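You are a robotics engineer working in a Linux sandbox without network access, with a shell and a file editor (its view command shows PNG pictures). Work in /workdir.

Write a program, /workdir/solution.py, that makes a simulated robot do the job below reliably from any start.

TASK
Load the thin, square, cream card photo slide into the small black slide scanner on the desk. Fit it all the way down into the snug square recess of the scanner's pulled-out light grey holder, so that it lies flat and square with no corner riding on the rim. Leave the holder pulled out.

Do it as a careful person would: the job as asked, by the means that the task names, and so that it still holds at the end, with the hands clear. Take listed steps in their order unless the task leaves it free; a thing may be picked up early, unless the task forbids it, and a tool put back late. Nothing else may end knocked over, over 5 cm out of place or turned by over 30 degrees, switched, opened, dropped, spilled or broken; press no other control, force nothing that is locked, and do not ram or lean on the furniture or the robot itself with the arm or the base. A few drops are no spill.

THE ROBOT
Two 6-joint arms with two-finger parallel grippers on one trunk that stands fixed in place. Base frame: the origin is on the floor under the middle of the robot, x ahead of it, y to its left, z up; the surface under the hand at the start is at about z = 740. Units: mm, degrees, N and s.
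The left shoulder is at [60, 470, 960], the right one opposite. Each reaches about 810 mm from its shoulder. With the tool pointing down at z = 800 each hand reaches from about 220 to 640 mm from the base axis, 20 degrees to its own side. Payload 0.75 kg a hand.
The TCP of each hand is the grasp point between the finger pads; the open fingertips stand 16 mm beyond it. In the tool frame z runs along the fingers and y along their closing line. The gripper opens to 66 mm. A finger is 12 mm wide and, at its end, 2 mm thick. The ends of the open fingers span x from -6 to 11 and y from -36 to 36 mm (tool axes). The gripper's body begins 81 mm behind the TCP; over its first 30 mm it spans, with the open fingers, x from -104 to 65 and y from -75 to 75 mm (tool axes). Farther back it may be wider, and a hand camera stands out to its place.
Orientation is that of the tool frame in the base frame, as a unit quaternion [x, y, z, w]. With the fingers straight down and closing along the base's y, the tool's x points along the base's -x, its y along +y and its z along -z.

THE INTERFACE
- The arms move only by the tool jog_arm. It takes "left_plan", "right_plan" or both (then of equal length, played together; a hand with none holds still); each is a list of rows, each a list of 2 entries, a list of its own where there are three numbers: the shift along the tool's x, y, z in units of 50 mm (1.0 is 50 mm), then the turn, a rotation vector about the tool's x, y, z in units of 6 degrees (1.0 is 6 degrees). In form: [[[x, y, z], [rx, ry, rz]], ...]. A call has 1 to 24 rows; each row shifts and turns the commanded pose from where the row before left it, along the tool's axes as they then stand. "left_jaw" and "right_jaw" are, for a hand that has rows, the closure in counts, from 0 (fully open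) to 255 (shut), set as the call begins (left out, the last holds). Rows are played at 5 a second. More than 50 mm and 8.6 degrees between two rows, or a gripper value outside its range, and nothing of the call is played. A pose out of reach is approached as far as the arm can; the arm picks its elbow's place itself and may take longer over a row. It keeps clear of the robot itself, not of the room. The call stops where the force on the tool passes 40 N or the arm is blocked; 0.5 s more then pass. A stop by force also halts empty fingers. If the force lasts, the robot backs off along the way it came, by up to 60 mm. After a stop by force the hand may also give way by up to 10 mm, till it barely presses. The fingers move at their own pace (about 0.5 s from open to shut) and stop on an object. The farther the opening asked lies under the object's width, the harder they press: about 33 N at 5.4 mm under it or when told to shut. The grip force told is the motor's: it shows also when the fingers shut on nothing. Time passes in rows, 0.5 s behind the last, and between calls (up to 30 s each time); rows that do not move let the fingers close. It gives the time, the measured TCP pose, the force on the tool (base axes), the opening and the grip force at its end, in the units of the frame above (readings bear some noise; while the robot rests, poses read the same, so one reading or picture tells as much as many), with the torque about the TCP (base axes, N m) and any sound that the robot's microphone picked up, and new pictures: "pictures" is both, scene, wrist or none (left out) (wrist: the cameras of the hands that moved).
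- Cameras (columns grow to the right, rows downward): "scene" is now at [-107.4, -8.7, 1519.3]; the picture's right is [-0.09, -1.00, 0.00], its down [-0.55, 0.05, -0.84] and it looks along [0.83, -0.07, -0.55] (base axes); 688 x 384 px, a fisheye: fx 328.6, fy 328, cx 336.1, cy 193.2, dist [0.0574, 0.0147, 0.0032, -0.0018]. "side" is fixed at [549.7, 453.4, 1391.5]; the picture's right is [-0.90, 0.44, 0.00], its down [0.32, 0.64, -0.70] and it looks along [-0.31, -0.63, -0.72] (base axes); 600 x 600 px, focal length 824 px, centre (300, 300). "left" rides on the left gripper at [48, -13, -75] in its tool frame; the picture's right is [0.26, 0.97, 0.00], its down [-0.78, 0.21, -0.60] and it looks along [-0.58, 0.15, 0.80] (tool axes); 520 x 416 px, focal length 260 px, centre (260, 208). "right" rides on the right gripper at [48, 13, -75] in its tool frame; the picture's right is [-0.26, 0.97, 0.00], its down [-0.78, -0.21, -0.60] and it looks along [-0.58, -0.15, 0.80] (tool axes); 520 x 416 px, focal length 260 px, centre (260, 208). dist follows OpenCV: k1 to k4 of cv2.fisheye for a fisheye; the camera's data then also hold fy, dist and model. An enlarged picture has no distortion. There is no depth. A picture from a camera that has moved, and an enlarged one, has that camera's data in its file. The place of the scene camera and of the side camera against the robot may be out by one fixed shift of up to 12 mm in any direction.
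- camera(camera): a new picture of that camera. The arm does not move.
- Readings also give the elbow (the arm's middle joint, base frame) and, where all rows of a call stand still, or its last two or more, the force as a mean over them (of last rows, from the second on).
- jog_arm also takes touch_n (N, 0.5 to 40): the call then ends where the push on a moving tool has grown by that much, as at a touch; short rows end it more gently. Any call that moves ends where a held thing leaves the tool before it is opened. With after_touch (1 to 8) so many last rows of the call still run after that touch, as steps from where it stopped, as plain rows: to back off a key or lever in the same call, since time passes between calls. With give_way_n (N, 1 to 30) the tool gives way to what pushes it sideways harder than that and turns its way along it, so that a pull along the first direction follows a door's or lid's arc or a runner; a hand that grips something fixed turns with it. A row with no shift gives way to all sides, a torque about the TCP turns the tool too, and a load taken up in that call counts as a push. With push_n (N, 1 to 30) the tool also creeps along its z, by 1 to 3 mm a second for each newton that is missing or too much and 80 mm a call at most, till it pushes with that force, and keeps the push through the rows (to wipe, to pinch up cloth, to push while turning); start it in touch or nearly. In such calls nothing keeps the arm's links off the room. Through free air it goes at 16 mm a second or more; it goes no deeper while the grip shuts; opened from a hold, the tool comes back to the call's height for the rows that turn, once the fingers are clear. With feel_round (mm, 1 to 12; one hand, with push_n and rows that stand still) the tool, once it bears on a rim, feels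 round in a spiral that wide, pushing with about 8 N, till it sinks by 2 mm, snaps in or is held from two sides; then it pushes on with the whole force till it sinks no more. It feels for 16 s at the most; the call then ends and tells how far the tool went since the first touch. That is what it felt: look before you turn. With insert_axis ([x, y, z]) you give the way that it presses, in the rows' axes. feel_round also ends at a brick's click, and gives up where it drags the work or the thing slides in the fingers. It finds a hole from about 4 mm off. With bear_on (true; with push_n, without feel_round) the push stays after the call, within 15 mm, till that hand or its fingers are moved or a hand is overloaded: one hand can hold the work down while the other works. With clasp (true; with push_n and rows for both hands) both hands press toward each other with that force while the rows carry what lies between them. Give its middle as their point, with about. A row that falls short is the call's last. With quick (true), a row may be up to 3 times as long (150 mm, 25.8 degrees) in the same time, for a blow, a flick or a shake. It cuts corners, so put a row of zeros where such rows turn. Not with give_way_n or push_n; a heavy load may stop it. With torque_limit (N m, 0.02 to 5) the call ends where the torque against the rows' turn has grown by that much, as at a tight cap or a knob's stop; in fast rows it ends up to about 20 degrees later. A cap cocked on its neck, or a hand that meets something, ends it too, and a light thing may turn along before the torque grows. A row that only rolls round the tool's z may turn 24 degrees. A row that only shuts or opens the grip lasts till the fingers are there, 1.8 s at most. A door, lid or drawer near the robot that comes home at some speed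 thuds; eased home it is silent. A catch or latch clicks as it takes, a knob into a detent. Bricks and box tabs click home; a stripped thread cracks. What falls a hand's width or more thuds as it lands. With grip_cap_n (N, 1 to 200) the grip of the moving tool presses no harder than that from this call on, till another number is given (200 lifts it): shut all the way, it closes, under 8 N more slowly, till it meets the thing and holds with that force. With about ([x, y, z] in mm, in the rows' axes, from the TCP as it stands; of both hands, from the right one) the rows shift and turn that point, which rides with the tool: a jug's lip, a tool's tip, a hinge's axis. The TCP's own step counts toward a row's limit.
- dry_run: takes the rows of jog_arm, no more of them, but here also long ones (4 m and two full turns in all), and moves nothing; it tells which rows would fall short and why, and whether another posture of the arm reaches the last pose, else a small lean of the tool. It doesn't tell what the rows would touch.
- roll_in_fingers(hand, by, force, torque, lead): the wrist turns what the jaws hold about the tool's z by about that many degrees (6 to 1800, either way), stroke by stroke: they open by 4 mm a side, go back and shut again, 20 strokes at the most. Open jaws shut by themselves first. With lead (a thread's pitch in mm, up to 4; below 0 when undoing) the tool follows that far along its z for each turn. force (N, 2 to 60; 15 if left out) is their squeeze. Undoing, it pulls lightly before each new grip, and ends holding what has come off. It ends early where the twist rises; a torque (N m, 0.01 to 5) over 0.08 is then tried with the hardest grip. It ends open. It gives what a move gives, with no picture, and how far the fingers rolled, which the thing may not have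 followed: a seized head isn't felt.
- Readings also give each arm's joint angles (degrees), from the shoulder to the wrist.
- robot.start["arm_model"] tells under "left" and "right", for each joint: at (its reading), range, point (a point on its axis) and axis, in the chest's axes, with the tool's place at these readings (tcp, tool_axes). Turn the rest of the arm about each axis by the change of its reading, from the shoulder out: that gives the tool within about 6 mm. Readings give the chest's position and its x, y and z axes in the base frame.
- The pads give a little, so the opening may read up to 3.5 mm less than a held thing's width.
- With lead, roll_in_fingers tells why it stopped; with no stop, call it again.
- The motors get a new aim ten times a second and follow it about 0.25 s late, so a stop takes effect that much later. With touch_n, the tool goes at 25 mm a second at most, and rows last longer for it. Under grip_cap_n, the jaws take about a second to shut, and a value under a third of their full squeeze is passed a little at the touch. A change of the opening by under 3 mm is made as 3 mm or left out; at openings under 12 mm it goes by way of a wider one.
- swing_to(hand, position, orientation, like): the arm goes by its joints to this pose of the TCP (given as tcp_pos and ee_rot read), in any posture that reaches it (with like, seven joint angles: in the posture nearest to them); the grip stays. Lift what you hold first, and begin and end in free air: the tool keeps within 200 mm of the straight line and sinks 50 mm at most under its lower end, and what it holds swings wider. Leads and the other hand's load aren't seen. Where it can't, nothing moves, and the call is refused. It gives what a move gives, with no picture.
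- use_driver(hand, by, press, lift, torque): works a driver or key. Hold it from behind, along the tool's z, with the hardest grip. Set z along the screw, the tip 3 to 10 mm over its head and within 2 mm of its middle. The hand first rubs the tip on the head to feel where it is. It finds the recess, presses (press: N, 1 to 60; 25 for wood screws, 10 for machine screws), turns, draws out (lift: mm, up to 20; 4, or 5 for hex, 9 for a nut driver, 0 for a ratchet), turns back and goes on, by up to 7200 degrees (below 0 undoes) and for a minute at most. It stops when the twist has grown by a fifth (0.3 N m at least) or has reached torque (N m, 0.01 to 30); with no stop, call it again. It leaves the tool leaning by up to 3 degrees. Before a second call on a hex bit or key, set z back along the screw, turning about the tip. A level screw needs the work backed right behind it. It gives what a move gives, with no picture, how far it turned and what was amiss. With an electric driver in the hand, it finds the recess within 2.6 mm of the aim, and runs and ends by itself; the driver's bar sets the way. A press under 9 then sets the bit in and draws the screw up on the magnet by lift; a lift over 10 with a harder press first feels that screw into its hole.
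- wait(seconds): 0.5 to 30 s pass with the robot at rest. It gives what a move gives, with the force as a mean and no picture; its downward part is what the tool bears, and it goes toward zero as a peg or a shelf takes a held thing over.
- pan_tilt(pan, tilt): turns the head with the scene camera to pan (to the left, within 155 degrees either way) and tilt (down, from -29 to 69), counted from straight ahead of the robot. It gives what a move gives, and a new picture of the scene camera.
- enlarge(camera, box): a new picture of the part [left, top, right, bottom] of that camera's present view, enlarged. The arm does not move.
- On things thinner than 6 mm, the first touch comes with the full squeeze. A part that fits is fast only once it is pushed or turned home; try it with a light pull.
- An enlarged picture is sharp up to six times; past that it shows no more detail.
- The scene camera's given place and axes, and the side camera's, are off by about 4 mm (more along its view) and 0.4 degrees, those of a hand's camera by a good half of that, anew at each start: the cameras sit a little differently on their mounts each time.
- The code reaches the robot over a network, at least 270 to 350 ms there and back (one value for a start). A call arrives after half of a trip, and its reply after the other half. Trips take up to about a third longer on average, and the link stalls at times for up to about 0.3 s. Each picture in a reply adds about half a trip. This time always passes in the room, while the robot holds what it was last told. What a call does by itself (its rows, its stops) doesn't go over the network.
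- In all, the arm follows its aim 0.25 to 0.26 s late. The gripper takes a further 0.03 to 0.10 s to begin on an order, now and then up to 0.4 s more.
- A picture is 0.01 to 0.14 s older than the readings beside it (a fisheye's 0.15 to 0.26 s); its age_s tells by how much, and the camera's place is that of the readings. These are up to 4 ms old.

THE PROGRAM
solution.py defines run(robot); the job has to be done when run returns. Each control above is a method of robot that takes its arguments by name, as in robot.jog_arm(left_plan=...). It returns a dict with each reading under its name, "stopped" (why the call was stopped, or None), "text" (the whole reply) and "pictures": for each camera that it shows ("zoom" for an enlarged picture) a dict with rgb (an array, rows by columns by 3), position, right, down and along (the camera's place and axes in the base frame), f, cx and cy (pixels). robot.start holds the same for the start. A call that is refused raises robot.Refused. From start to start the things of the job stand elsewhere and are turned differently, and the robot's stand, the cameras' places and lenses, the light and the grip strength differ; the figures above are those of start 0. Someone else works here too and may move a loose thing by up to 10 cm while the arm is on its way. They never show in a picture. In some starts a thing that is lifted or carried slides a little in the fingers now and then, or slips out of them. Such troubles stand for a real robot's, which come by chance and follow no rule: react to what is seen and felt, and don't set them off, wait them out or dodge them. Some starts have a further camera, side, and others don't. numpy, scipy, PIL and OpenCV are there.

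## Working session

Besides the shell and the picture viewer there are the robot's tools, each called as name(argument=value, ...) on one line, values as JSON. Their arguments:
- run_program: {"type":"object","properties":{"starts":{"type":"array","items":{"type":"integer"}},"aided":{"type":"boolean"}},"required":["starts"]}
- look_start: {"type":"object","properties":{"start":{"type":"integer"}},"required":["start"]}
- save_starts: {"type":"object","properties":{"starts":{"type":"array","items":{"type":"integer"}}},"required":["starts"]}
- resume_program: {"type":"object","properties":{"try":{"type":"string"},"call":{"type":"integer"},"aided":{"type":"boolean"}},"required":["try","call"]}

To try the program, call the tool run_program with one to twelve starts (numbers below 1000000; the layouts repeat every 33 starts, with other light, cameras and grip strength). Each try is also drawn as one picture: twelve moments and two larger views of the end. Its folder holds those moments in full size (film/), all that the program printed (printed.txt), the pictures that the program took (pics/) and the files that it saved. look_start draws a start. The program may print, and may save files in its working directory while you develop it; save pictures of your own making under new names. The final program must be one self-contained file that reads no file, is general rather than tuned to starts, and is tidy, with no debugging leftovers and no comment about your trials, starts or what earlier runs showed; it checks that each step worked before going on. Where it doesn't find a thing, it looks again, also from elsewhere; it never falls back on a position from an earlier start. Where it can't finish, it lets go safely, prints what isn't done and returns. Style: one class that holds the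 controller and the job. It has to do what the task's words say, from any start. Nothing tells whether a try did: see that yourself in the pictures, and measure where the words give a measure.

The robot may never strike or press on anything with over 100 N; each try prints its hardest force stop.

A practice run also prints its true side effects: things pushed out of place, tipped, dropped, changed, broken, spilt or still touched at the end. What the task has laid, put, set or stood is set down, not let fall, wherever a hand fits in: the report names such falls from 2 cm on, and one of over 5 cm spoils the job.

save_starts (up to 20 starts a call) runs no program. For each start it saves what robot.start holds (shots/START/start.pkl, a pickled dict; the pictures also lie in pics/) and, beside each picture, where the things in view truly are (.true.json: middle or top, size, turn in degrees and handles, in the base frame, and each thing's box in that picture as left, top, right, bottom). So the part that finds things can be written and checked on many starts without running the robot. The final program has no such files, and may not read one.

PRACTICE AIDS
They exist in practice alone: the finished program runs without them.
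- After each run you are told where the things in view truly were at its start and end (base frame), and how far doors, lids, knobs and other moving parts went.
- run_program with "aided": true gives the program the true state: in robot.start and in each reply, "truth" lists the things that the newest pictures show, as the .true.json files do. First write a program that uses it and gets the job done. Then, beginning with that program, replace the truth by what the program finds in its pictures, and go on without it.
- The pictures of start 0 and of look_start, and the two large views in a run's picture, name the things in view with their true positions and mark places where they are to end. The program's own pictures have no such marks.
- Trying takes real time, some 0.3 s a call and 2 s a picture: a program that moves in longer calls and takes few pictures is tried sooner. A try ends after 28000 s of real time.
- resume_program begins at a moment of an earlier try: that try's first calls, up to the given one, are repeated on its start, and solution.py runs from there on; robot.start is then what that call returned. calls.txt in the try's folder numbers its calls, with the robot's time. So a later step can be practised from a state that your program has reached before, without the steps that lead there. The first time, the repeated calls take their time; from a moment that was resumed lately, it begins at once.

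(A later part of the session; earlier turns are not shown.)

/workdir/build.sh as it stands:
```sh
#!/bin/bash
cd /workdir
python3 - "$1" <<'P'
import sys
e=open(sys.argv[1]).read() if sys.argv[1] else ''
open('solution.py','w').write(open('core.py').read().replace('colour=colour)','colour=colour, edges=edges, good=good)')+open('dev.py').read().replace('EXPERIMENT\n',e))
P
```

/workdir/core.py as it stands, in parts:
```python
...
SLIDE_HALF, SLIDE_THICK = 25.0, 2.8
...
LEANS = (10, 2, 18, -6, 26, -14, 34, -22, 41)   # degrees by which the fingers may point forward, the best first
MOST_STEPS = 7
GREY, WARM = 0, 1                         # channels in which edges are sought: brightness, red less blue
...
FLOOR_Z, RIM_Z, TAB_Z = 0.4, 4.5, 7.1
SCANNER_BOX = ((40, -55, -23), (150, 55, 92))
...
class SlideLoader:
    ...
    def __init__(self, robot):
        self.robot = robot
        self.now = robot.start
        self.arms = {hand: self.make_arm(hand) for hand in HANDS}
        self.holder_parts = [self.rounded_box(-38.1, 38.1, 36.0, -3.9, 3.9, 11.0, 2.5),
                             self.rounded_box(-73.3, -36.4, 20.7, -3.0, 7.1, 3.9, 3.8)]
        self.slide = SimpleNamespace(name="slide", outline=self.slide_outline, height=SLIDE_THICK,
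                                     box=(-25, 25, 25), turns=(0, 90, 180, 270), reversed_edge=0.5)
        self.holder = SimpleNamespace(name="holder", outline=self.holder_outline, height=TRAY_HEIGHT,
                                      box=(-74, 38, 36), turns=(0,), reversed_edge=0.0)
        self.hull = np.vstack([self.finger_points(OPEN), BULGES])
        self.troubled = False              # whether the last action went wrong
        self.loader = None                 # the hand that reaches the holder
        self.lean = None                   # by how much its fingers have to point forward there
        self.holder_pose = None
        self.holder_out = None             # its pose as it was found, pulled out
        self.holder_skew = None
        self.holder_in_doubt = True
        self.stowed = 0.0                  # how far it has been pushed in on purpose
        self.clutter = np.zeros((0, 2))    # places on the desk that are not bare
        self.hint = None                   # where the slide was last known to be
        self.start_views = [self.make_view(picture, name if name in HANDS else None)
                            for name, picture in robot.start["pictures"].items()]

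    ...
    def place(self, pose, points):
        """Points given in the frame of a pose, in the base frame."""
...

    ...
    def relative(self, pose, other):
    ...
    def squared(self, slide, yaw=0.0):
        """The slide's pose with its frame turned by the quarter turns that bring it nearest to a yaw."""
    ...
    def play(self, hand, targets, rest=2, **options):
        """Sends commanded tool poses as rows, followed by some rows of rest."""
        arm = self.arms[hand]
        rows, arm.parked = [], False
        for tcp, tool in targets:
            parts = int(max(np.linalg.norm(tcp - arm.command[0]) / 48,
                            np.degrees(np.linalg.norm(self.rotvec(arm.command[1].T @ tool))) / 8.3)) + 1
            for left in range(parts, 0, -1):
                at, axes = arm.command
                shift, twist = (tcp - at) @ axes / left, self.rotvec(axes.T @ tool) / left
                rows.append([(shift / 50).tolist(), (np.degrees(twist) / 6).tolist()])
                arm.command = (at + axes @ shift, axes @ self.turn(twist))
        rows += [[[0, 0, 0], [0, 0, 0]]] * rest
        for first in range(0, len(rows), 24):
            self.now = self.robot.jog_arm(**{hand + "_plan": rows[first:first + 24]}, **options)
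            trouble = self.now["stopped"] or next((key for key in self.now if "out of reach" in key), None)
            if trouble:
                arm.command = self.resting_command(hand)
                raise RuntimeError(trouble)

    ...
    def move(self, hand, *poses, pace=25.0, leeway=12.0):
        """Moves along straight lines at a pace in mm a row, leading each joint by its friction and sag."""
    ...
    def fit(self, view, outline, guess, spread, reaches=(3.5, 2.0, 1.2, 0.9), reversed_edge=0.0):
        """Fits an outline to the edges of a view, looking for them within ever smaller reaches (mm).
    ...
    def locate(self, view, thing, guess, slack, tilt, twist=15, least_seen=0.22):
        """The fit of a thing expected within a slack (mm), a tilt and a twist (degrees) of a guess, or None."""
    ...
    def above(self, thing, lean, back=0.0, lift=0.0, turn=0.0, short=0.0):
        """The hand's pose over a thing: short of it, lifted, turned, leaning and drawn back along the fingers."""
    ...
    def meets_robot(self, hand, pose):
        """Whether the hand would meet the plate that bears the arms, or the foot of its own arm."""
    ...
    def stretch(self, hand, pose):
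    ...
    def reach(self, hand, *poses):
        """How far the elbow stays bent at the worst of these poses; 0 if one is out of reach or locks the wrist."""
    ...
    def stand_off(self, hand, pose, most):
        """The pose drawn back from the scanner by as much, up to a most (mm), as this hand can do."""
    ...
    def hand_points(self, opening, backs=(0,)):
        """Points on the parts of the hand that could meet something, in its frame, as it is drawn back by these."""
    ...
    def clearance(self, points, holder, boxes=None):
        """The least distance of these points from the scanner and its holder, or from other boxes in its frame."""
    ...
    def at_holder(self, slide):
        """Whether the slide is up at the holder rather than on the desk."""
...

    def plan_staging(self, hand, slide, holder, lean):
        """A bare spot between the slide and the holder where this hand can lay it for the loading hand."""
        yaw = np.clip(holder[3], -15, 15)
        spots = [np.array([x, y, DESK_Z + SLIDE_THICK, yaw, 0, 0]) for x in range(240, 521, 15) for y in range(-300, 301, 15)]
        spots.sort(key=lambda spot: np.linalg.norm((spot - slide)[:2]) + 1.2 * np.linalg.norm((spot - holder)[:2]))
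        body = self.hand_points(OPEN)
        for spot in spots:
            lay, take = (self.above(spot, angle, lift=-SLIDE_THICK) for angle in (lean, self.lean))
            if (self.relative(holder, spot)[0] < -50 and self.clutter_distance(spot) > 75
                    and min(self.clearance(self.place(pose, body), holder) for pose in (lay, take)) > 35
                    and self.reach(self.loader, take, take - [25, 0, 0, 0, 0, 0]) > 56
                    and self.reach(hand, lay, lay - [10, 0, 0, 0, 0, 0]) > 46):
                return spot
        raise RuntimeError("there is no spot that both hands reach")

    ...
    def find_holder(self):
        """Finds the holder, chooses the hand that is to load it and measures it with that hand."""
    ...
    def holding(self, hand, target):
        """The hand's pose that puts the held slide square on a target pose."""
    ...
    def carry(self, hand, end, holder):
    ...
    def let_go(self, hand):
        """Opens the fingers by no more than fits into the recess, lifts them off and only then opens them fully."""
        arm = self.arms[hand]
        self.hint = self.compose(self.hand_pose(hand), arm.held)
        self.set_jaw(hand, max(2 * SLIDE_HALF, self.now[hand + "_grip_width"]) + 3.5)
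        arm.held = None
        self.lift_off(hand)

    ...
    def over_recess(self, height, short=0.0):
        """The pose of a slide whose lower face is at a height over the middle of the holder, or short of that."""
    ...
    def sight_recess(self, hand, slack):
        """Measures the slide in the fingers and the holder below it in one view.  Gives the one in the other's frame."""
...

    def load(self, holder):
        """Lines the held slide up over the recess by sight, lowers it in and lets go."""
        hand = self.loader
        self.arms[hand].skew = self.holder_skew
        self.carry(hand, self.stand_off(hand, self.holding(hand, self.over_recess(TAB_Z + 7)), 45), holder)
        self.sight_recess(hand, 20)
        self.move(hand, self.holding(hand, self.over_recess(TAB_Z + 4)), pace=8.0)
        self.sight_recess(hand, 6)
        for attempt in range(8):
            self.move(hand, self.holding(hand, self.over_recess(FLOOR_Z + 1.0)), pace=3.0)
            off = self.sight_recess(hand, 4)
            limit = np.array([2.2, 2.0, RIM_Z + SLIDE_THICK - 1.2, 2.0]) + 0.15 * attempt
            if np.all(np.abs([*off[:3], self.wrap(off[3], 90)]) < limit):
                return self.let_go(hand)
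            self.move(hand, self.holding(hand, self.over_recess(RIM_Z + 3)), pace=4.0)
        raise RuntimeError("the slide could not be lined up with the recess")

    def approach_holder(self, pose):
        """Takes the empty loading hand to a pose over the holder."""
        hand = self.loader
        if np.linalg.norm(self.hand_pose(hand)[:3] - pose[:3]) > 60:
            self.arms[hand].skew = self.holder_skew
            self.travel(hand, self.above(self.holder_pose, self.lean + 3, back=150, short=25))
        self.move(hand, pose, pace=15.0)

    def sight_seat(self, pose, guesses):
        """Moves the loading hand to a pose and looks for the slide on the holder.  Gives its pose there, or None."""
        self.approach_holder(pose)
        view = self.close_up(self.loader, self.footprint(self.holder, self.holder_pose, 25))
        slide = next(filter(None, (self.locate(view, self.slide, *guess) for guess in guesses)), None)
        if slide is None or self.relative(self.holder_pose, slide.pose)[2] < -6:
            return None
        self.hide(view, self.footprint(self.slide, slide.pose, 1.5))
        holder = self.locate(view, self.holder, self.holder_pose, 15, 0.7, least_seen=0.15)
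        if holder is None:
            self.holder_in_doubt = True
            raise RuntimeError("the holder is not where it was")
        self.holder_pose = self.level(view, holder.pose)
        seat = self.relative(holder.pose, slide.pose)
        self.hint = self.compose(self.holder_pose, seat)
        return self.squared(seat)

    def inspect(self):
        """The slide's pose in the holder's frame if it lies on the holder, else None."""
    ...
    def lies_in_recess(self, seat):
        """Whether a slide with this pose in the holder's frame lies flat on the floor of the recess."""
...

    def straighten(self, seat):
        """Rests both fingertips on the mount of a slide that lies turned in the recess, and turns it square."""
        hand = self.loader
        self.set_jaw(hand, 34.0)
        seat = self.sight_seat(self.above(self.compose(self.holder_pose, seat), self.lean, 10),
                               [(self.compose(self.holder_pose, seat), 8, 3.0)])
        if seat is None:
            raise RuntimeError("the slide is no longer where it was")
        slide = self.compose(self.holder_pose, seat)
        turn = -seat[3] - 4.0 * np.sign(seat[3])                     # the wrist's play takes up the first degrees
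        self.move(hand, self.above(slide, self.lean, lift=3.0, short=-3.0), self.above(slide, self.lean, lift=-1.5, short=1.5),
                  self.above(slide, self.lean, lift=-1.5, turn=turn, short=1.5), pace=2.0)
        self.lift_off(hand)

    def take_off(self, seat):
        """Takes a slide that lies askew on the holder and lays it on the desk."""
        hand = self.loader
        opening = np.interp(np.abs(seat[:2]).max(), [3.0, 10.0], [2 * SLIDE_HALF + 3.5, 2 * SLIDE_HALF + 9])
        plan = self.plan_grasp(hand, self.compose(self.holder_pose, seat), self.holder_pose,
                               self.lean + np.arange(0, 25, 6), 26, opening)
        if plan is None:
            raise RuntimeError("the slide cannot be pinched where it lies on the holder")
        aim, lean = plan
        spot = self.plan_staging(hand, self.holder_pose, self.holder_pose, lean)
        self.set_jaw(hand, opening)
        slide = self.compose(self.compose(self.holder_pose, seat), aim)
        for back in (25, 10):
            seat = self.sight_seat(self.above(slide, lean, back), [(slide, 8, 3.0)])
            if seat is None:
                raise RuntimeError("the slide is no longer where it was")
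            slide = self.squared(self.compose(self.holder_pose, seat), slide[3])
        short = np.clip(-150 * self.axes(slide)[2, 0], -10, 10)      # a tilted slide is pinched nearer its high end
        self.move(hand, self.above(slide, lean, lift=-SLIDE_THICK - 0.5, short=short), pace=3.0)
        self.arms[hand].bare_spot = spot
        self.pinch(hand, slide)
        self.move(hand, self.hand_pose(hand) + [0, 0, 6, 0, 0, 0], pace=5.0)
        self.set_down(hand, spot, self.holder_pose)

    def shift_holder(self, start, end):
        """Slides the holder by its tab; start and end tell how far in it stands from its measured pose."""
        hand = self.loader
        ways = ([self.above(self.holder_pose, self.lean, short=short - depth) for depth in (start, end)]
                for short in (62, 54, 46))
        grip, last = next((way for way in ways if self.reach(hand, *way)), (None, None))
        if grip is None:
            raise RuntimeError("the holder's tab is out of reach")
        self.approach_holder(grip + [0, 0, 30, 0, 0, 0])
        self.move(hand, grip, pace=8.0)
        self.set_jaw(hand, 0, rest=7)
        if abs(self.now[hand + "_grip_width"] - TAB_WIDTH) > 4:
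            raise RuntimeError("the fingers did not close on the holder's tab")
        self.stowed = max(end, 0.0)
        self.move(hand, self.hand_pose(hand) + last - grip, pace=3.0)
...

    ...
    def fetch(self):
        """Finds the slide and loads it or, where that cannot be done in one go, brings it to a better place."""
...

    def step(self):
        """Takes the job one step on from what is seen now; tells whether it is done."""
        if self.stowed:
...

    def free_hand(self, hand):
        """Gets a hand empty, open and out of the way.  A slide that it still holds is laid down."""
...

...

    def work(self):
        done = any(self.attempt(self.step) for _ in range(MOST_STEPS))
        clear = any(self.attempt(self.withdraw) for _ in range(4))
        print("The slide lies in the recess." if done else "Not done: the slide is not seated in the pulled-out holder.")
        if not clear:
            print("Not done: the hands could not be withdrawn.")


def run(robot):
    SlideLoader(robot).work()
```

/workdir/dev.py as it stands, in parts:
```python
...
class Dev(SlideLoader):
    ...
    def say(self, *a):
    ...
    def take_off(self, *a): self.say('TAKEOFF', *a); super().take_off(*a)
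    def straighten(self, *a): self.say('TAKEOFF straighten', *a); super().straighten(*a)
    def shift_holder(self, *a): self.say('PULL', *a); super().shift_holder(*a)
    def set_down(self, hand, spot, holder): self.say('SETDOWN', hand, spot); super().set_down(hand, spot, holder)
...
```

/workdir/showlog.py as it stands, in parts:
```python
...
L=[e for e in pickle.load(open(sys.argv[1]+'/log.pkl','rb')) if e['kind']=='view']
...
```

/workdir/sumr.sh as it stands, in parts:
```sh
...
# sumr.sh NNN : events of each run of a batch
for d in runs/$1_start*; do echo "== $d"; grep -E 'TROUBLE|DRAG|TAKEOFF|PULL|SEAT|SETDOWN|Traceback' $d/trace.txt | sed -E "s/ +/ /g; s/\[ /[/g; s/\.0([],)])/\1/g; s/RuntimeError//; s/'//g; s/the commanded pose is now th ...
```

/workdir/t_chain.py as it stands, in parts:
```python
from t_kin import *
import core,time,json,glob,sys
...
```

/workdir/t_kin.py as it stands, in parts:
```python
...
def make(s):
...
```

View /workdir/pics/a.png

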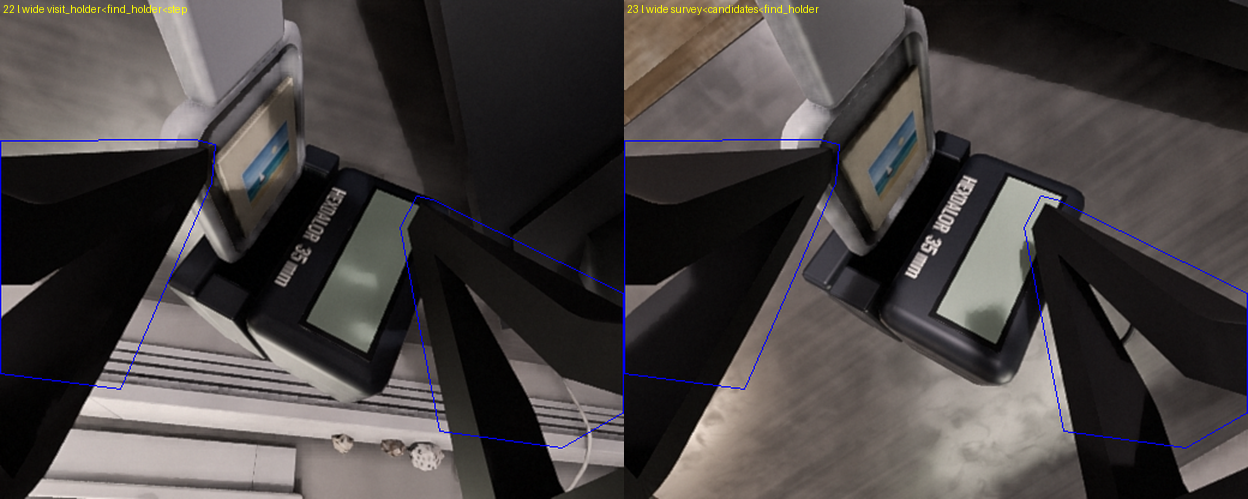

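```bash
cd /workdir && for s in 132 133 134; do echo == $s; sed -E 's/ +/ /g; s/\[ /[/g; s/\.0([],)])/\1/g; s/ d\[[^]]*\]//; s/RuntimeError//; s/the commanded pose is now.*measured one//' runs/035_start$s/trace.txt | grep -E 'SEAT|TAKEOFF|TROUBLE|PULL|jaw 0 |HELD' | { [ $s = 134 ] && cat || awk '/PULL off/{f=1} f'; } | grep -v TAKEOFF | cut -c1-150 | head -26; done
```

```text
== 132
 103.1 PULL off [0.6 0. 0. 5.2 0. 0. ]
 112.1 SEAT [-0.6 1.9 3.2 4.1 1.8 0.3] pushed -2.7 ([479, 101, 765], -176, 0, [763, 766])
 116.8 SEAT [-0.4 1.9 2.9 4.3 1.5 0.5] pushed -1.8 ([479, 101, 765], -176, 0, [763, 766])
 129.6 SEAT [-0.9 1.9 3.3 4. 1.8 0.2] pushed -1.1 ([481, 101, 765], -176, 0, [763, 766])
 134.8 SEAT [-0.7 1.9 2.9 4.2 1.6 0.3] pushed -0.2 ([481, 101, 765], -176, 0, [763, 766])
 147.6 SEAT [-2.3 1.8 3.8 3.9 1. 0. ] pushed 2.1 ([482, 101, 765], -176, 0, [763, 766])
 152.3 SEAT [-0.7 1.8 3. 3.9 1.1 0.1] pushed 1.0 ([482, 101, 765], -176, 0, [763, 766])
 164.8 SEAT [-0.7 1.7 3.3 3.9 1.8 0.2] pushed -1.1 ([481, 101, 765], -176, 0, [763, 766])
 169.3 SEAT [-0.5 1.7 2.9 4.1 1.5 0.2] pushed 0.1 ([481, 101, 765], -176, 0, [763, 766])
== 133
 125.3 PULL off [0.7 0. 0. 5.6 0. 0. ]
 134.7 SEAT [-0.8 -2.6 6. 5.9 1.1 -3.6] pushed 3.9 ([482, 98, 768], -174, 5, [763, 772])
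 139.8 SEAT [0.4 -2.7 5.5 5.9 1.6 -4.2] pushed 1.4 ([482, 98, 768], -174, 5, [763, 772])
 142.0 SEAT [0.6 -2.7 5.3 5.9 1.6 -4.2] pushed 1.1 ([482, 98, 768], -174, 5, [763, 772])
 147.8 jaw 0 49.0 14.4 ([483, 99, 767], -174, 5, [764, 771])
 149.5 HELD [3.4 0.2 -0.3 -0.3 18. -0.7]
 155.2 HELD [3.2 0.2 -0.9 -0.1 20.5 0.1]
 159.5 TROUBLE ('stopped in row 2 (left hand): the force on the tool passed its limit at 40 N (the readings are from after the stop); the commanded po
 188.0 jaw 0 49.2 11.8 ([369, 100, 742], -179, 0, [740, 743])
 189.8 HELD [0.3 0.2 2. -0.2 12.2 -0. ]
 193.4 HELD [0.2 0.3 2.1 0. 12.3 0.2]
 197.1 TROUBLE ('stopped in row 8 (left hand): the held thing left the tool; ') ['step', 'fetch', 'load', 'load', 'move', 'move', 'play', 'play'] ([47
 213.7 SEAT [-9.5 -3.5 6.2 1.2 6.5 0.1] pushed 4.1 ([475, 97, 768], -179, 6, [763, 772])
 218.5 SEAT [-9.2 -3.6 6. 1.1 6.6 0.2] pushed 4.5 ([475, 97, 768], -179, 6, [763, 772])
 220.7 SEAT [-9. -3.5 5.9 1.3 7.2 0.1] pushed 4.7 ([475, 97, 768], -179, 6, [763, 772])
 226.9 jaw 0 49.0 14.6 ([475, 96, 768], -179, 5, [765, 772])
 228.6 HELD [8.9 0.2 -1.8 -0.6 16.8 0.3]
 234.5 HELD [9.3 0.1 -2.3 -0.4 19.1 0.6]
 265.0 jaw 0 49.2 14.0 ([370, 99, 742], -179, 0, [740, 744])
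 266.7 HELD [-0.5 0.2 2.2 0.7 12.7 -0. ]
 270.1 TROUBLE ('stopped in row 6 (left hand): the held thing left the tool; ') ['step', 'fetch', 'load', 'load', 'carry', 'move', 'move', 'play', 'pl
== 134
 28.8 TROUBLE ('the slide is no longer where it was') ['step', 'fetch', 'close_in'] ([248, -65, 741], -130, 0, [740, 743])
 51.2 jaw 0 49.0 12.0 ([247, -66, 742], -130, 0, [740, 743])
 52.8 HELD [-1.6 -0.2 0.9 89.7 -0.1 -13.5]
 56.5 HELD [-1.8 -0.2 1. 89.7 -0.1 -13.5]
 88.0 jaw 0 49.4 11.7 ([288, -35, 742], -88, 0, [740, 743])
 89.7 HELD [1. 0. 1.9 89.8 0.4 10.7]
 94.8 TROUBLE ('stopped in row 13 (left hand): the held thing left the tool; ') ['step', 'fetch', 'load', 'carry', 'move', 'move', 'play', 'play'] ([3
 111.0 SEAT None pushed 0.0 ([327, 40, 741], -113, 0, [740, 743])
 132.0 jaw 0 4.2 0.1 ([327, 40, 741], -113, 0, [740, 743])
 163.8 jaw 0 49.4 11.9 ([304, -14, 742], -113, 0, [740, 743])
 165.5 HELD [-0.5 0. 2.5 89.6 1.1 10.6]
 170.0 TROUBLE ('stopped in row 12 (left hand): the held thing left the tool; ') ['step', 'fetch', 'load', 'carry', 'move', 'move', 'play', 'play'] ([
 186.6 SEAT [-5.7 -0.1 11.1 3.2 0.7 1.3] pushed -3.6 ([338, 99, 772], -90, 0, [771, 774])
 191.7 SEAT [-6.7 5.1 14. -1. -1.7 -1.5] pushed -4.2 ([338, 99, 772], -90, 0, [771, 774])
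 194.1 SEAT None pushed -4.2 ([338, 99, 772], -90, 0, [771, 774])
 194.1 TROUBLE ('the slide is no longer where it was') ['step', 'take_off', 'take_off'] ([338, 99, 772], -90, 0, [771, 774])
 206.3 SEAT [-43.9 -1. 11.7 0.5 1.1 0.3] pushed -0.9 ([338, 99, 772], -90, 0, [771, 774])
 210.9 SEAT [-44. -1.1 11.3 0.5 0.6 0.4] pushed -0.6 ([338, 99, 772], -90, 0, [771, 774])
 213.1 SEAT [-46.2 -1.5 12. 0.4 0.1 0.1] pushed 1.9 ([338, 99, 772], -90, 0, [771, 774])
 218.4 jaw 0 49.4 12.4 ([338, 98, 774], -90, 2, [771, 776])
 220.0 HELD [-0.5 0.1 4.8 90. 2.1 11.4]
 224.9 HELD [-0.5 0.1 4.9 89.9 2.2 10.4]
```

```bash
cd /workdir && grep -nE '^ +(18[0-9]|19[0-4]|20[0-6])\.[0-9]' runs/035_start134/trace.txt | grep -E 'locate|spot' | sed -E 's/ +/ /g; s/\[ /[/g; s/\.0([],)])/\1/g; s/ d\[[^]]*\]//; s/ hand \[.*//' | cut -c1-170
```

```text
142: 186.6 [34] locate slide [377.7 106.7 773.3 -87.6 0.9 0.3] seen 1.00 sup 0.61 0.31
143: 186.6 [34] locate holder [383.6 106.7 762.4 -0.9 -1. -0.3] seen 1.00 sup 0.83 1.00
149: 191.7 [35] locate slide [375.5 112.3 776.7 -92. -1.4 1.8] seen 1.00 sup 0.61 0.35
150: 191.7 [35] locate holder [382.1 107. 762.7 -1. -0.1 0. ] seen 0.50 sup 0.73 1.00
153: 194.1 [36] locate slide None
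160: 206.3 [37] locate slide None
161: 206.3 [37] locate slide [341.4 106. 773.7 89.7 -0.2 1.1] seen 1.00 sup 1.00 1.00
162: 206.3 [37] locate holder [385.3 106.5 762. -0.7 0.1 -0. ] seen 0.79 sup 0.97 1.00
```

```bash
cd /workdir && python3 showlog.py runs/035_start134 34,37 2 1.1 >/dev/null; cat > an_sup.py <<'E'
import re,glob,numpy as np,collections
rows=collections.defaultdict(list)
for p in ('028','029','030','031','032','033','034','035'):
  for d in glob.glob(f'runs/{p}_start*'):
    try: L=open(d+'/trace.txt').read().split('\n')
    except: continue
    for i,l in enumerate(L):
        m=re.search(r'\[(\d+)\] locate slide \[.*seen (\S+) sup (\S+) (\S+)',l)
        if not m: continue
        nxt=' '.join(L[i+1:i+3])
        kind='held' if 'HELD' in L[i+1] else 'seat' if 'SEAT' in nxt or 'locate holder' in L[i+1] else 'desk'
        rows[kind].append((float(m[3]),float(m[4]),float(m[2]),d[5:].replace('_start',':')+'#'+m[1]))
for k,r in rows.items():
    print(k,len(r),'sup',np.percentile([x[0] for x in r],[1,5,25,50]),'col',np.percentile([x[1] for x in r],[1,5,25,50]))
    print('  low sup',sorted(r)[:7]); print('  low col',sorted(r,key=lambda x:x[1])[:7])
E
python3 an_sup.py
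```

```text
desk 533 sup [0.84 0.95 1.   1.  ] col [0.69 0.96 1.   1.  ]
  low sup [(0.68, 0.58, 1.0, '030:130#30'), (0.68, 0.62, 1.0, '030:130#23'), (0.72, 0.35, 1.0, '030:128#16'), (0.73, 0.69, 1.0, '030:130#37'), (0.76, 0.71, 1.0, '028:100#9'), (0.84, 0.62, 1.0, '030:128#9'), (0.84, 0.65, 1.0, '030:128#15')]
  low col [(0.72, 0.35, 1.0, '030:128#16'), (0.68, 0.58, 1.0, '030:130#30'), (0.68, 0.62, 1.0, '030:130#23'), (0.84, 0.62, 1.0, '030:128#9'), (0.84, 0.65, 1.0, '030:128#15'), (0.89, 0.69, 1.0, '028:100#16'), (0.73, 0.69, 1.0, '030:130#37')]
held 328 sup [0.85 0.9  0.98 1.  ] col [0.67  0.797 1.    1.   ]
  low sup [(0.69, 0.33, 0.82, '030:128#10'), (0.81, 0.6, 0.82, '028:102#15'), (0.84, 0.75, 0.82, '030:128#17'), (0.85, 0.67, 0.82, '029:112#12'), (0.85, 0.69, 0.82, '028:100#11'), (0.86, 0.67, 0.82, '028:100#17'), (0.86, 0.67, 0.82, '029:120#12')]
  low col [(0.69, 0.33, 0.82, '030:128#10'), (0.81, 0.6, 0.82, '028:102#15'), (0.86, 0.67, 0.82, '028:100#17'), (0.86, 0.67, 0.82, '029:120#12'), (0.85, 0.67, 0.82, '029:112#12'), (0.85, 0.69, 0.82, '028:100#11'), (0.88, 0.71, 0.82, '033:181#12')]
seat 199 sup [0.6394 0.97   1.     1.    ] col [0.7028 1.     1.     1.    ]
  low sup [(0.61, 0.31, 1.0, '035:134#34'), (0.61, 0.35, 1.0, '035:134#35'), (0.64, 0.71, 1.0, '035:149#21'), (0.93, 1.0, 1.0, '033:144#26'), (0.95, 0.94, 1.0, '033:173#14'), (0.96, 1.0, 1.0, '033:161#14'), (0.96, 1.0, 1.0, '033:177#12')]
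  low col [(0.61, 0.31, 1.0, '035:134#34'), (0.61, 0.35, 1.0, '035:134#35'), (0.64, 0.71, 1.0, '035:149#21'), (0.95, 0.94, 1.0, '033:173#14'), (1.0, 1.0, 1.0, '028:110#19'), (1.0, 1.0, 1.0, '028:107#14'), (1.0, 1.0, 1.0, '028:109#26')]
```

View /workdir/pics/a.png

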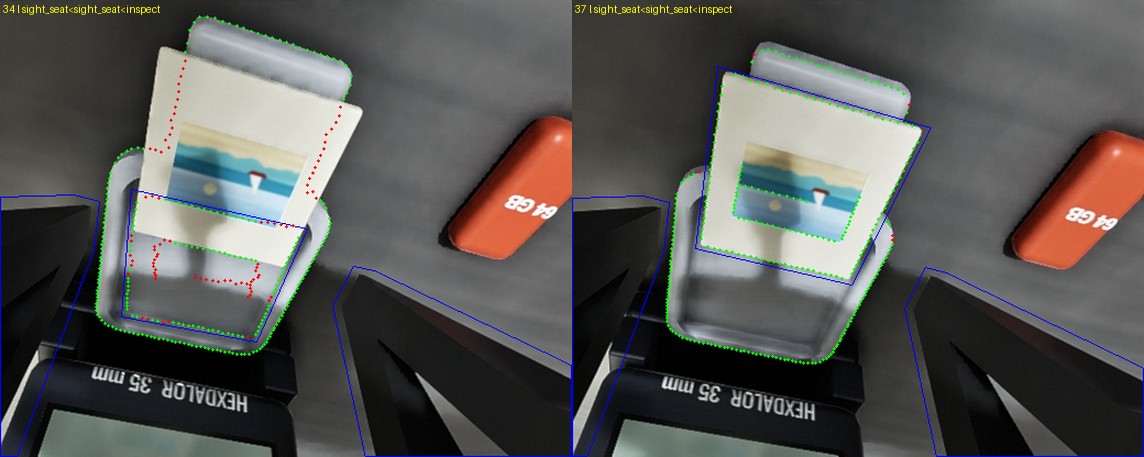

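```bash
cd /workdir && cat t_kin.py | head -30; cat > t_tab.py <<'E'
from t_kin import *
import numpy as np
for st in (17,27):
    c=make(st)
    for hp in ([269,339,763,45,0,0],[263,340,763,49.6,0,0],[272,334,763,41,0,0]):
        c.holder_pose=np.array(hp,float); print(st,hp)
        for lean in (12,4,-4,-12,-20):
            r=[]
            for short in (62,54,46,42):
                p=c.above(c.holder_pose,lean,short=short); q=c.above(c.holder_pose,lean,short=short+6); e=c.above(c.holder_pose,lean,short=short-72)
                r.append(f"{short}: {c.reach('left',p,q):.0f} st{c.stretch('left',q):.0f} m{int(c.meets_robot('left',q))} in-clr {c.clearance(c.place(e,c.hand_points(41.)),c.holder_pose,[SCANNER_BOX]):.0f}")
            print('  ',lean,' | '.join(r))
    break
E
sed -i 's/^from t_kin import \*/from t_kin import *\nfrom core import SCANNER_BOX/' t_tab.py; python3 t_tab.py
```

```text
import pickle,numpy as np,sys
from core import *
np.set_printoptions(precision=1,suppress=True,linewidth=200)
class R: pass
def make(s):
    r=R(); r.start=pickle.load(open(f'shots/{s}/start.pkl','rb')); return SlideLoader(r)
if __name__=='__main__':
    L=make(27); print(L.arms['left'].limits.T)
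    for p in ([287,112,749,1,-12,0],[260,205,776,24,-12,0],[234.3,298.4,776.2,47.2,-11.9,0.9],[265.6,329.3,764.6,47.5,-11.7,0.5],[265.6,329.3,764.6,47.5,-20,0.5],[265.6,329.3,764.6,47.5,-5,0.5]):
        print(p,L.joints_for('left',np.array(p,float)))
17 [269, 339, 763, 45, 0, 0]
   12 62: 0 st241 m1 in-clr 13 | 54: 0 st241 m1 in-clr 9 | 46: 0 st241 m1 in-clr 5 | 42: 0 st241 m1 in-clr 4
   4 62: 0 st241 m1 in-clr 3 | 54: 0 st241 m1 in-clr 2 | 46: 0 st241 m1 in-clr 0 | 42: 0 st241 m1 in-clr 0
   -4 62: 0 st241 m1 in-clr 0 | 54: 0 st241 m1 in-clr 0 | 46: 0 st241 m1 in-clr 0 | 42: 0 st241 m1 in-clr 0
   -12 62: 0 st241 m1 in-clr 0 | 54: 0 st241 m1 in-clr 0 | 46: 143 st241 m0 in-clr 0 | 42: 143 st241 m0 in-clr 0
   -20 62: 0 st241 m1 in-clr 0 | 54: 142 st241 m0 in-clr 0 | 46: 141 st241 m0 in-clr 0 | 42: 141 st241 m0 in-clr 0
17 [263, 340, 763, 49.6, 0, 0]
   12 62: 0 st242 m1 in-clr 13 | 54: 0 st240 m1 in-clr 9 | 46: 0 st240 m1 in-clr 5 | 42: 0 st239 m1 in-clr 4
   4 62: 0 st242 m1 in-clr 3 | 54: 0 st240 m1 in-clr 2 | 46: 0 st240 m1 in-clr 0 | 42: 0 st239 m1 in-clr 0
   -4 62: 0 st242 m1 in-clr 0 | 54: 0 st240 m1 in-clr 0 | 46: 0 st240 m1 in-clr 0 | 42: 0 st239 m1 in-clr 0
   -12 62: 0 st242 m1 in-clr 0 | 54: 0 st240 m1 in-clr 0 | 46: 0 st240 m1 in-clr 0 | 42: 0 st239 m1 in-clr 0
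   -20 62: 0 st242 m1 in-clr 0 | 54: 0 st240 m1 in-clr 0 | 46: 143 st240 m0 in-clr 0 | 42: 143 st239 m0 in-clr 0
17 [272, 334, 763, 41, 0, 0]
   12 62: 0 st242 m1 in-clr 13 | 54: 0 st242 m1 in-clr 9 | 46: 0 st243 m1 in-clr 5 | 42: 0 st243 m1 in-clr 4
   4 62: 0 st242 m1 in-clr 3 | 54: 0 st242 m1 in-clr 2 | 46: 0 st243 m1 in-clr 0 | 42: 0 st243 m1 in-clr 0
   -4 62: 0 st242 m1 in-clr 0 | 54: 0 st242 m1 in-clr 0 | 46: 0 st243 m1 in-clr 0 | 42: 143 st243 m0 in-clr 0
   -12 62: 0 st242 m1 in-clr 0 | 54: 0 st242 m1 in-clr 0 | 46: 142 st243 m0 in-clr 0 | 42: 142 st243 m0 in-clr 0
   -20 62: 141 st242 m0 in-clr 0 | 54: 140 st242 m0 in-clr 0 | 46: 140 st243 m0 in-clr 0 | 42: 140 st243 m0 in-clr 0
```

```bash
cd /workdir && python3 - <<'P'
s=open('core.py').read()
def rep(old,new):
    global s
    assert s.count(old)==1,(s.count(old),old)
    s=s.replace(old,new)
def between(a,b): return s[s.index(a):s.index(b)]
rep("MOST_STEPS = 7","MOST_STEPS = 24")
rep(between("    def straighten(self, seat):","    def take_off(self, seat):"),"")
rep(between("    def load(self, holder):","    def approach_holder(self, pose):"),'''    def load(self, holder):
        """Lines the held slide up by sight, lowers it into the mouth of the recess and lets go.

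        The fingertips stay level with the rim: the recess leaves them no room to open, and they would catch in it.
        """
        hand = self.loader
        self.arms[hand].skew = self.holder_skew
        self.carry(hand, self.stand_off(hand, self.holding(hand, self.over_recess(TAB_Z + 7)), 45), holder)
        self.sight_recess(hand, 20)
        self.move(hand, self.holding(hand, self.over_recess(TAB_Z + 4)), pace=8.0)
        self.sight_recess(hand, 6)
        for attempt in range(8):
            self.move(hand, self.holding(hand, self.over_recess(RIM_Z)), pace=3.0)
            off = self.squared(self.sight_recess(hand, 4)) - [0, 0, RIM_Z + SLIDE_THICK, 0, 0, 0]
            if np.all(np.abs(off[:4]) < np.array([2.2, 1.8, 1.2, 1.5]) + 0.15 * attempt):
                return self.let_go(hand)
            self.move(hand, self.holding(hand, self.over_recess(RIM_Z + 4)), pace=4.0)
        raise RuntimeError("the slide could not be lined up with the recess")

''')
rep('''        slide = next(filter(None, (self.locate(view, self.slide, *guess) for guess in guesses)), None)
''','''        fits = filter(None, (self.locate(view, self.slide, *guess) for guess in guesses))
        slide = next((fit for fit in fits if fit.support > 0.75), None)
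''')
rep(between("    def shift_holder(self, start, end):","        self.approach_holder(grip + "),'''    def shift_holder(self, start, end):
        """Slides the holder by its tab; start and end tell how far in it stands from its measured pose."""
        hand, way = self.loader, self.plan_shift(start, end)
        if way is None:
            raise RuntimeError("the holder's tab is out of reach")
        grip, last = way
''')
rep('''    def plan_staging(self, hand, slide, holder, lean):
''','''    def plan_shift(self, start, end):
        """The loading hand's poses on the holder's tab with the holder in by these two depths, or None."""
        ways = ([self.above(self.holder_pose, self.lean, short=short - depth) for depth in (start, end)]
                for short in (62, 54, 46))
        return next((way for way in ways if self.reach(self.loader, *way)), None)

    def plan_staging(self, hand, slide, holder, lean):
''')
rep(between("    def step(self):","    def free_hand(self, hand):"),'''    def pushed_in(self):
        """How far the holder was last seen to stand in from where it was found."""
        return self.stowed + self.relative(self.holder_out, self.holder_pose)[0]

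    def step(self):
        """Takes the job one step on from what is seen now; tells whether the slide lies in the recess."""
        if self.stowed:
            self.shift_holder(self.stowed, 0.0)
        if self.holder_in_doubt:
            self.find_holder()
        self.seat = self.inspect() if self.hint is not None and self.at_holder(self.hint) else None
        if self.pushed_in() > 4.5 and self.plan_shift(0.0, -self.pushed_in()):
            self.shift_holder(0.0, -self.pushed_in())
            self.holder_in_doubt = True
        elif self.seat is None:
            self.fetch()
        elif not self.lies_in_recess(self.seat):
            self.take_off(self.seat)
        else:
            return True
        return False

''')
rep(between("    def work(self):","def run(robot):"),'''    def work(self):
        seated = any(self.attempt(self.step) for _ in range(MOST_STEPS))
        clear = any(self.attempt(self.withdraw) for _ in range(4))
        faults = [fault for fault, found in (
            ("the slide does not lie in the recess", not seated),
            ("the slide lies flat in the recess, but not square", seated and abs(self.seat[3]) > 5),
            ("the holder is not fully pulled out", self.holder_out is not None and self.pushed_in() > 8),
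            ("the hands could not be withdrawn", not clear)) if found]
        print(f"Not done: {'; '.join(faults)}." if faults else "The slide lies flat and square in the recess.")


''')
rep('''        self.hint = None                   # where the slide was last known to be
''','''        self.hint = None                   # where the slide was last known to be
        self.seat = None                   # its pose in the holder's frame, if it was last seen on the holder
''')
rep('''        """Opens the fingers by no more than fits into the recess, lifts them off and only then opens them fully."""''',
    '''        """Opens the fingers just enough to free the slide, lifts them off and only then opens them fully."""''')
open('core.py','w').write(s)
d=open('dev.py').read()
d=d.replace("    def straighten(self, *a): self.say('TAKEOFF straighten', *a); super().straighten(*a)\n","")
open('dev.py','w').write(d)
P
./build.sh; python3 -c "import solution"
```

```text
(no output)
```

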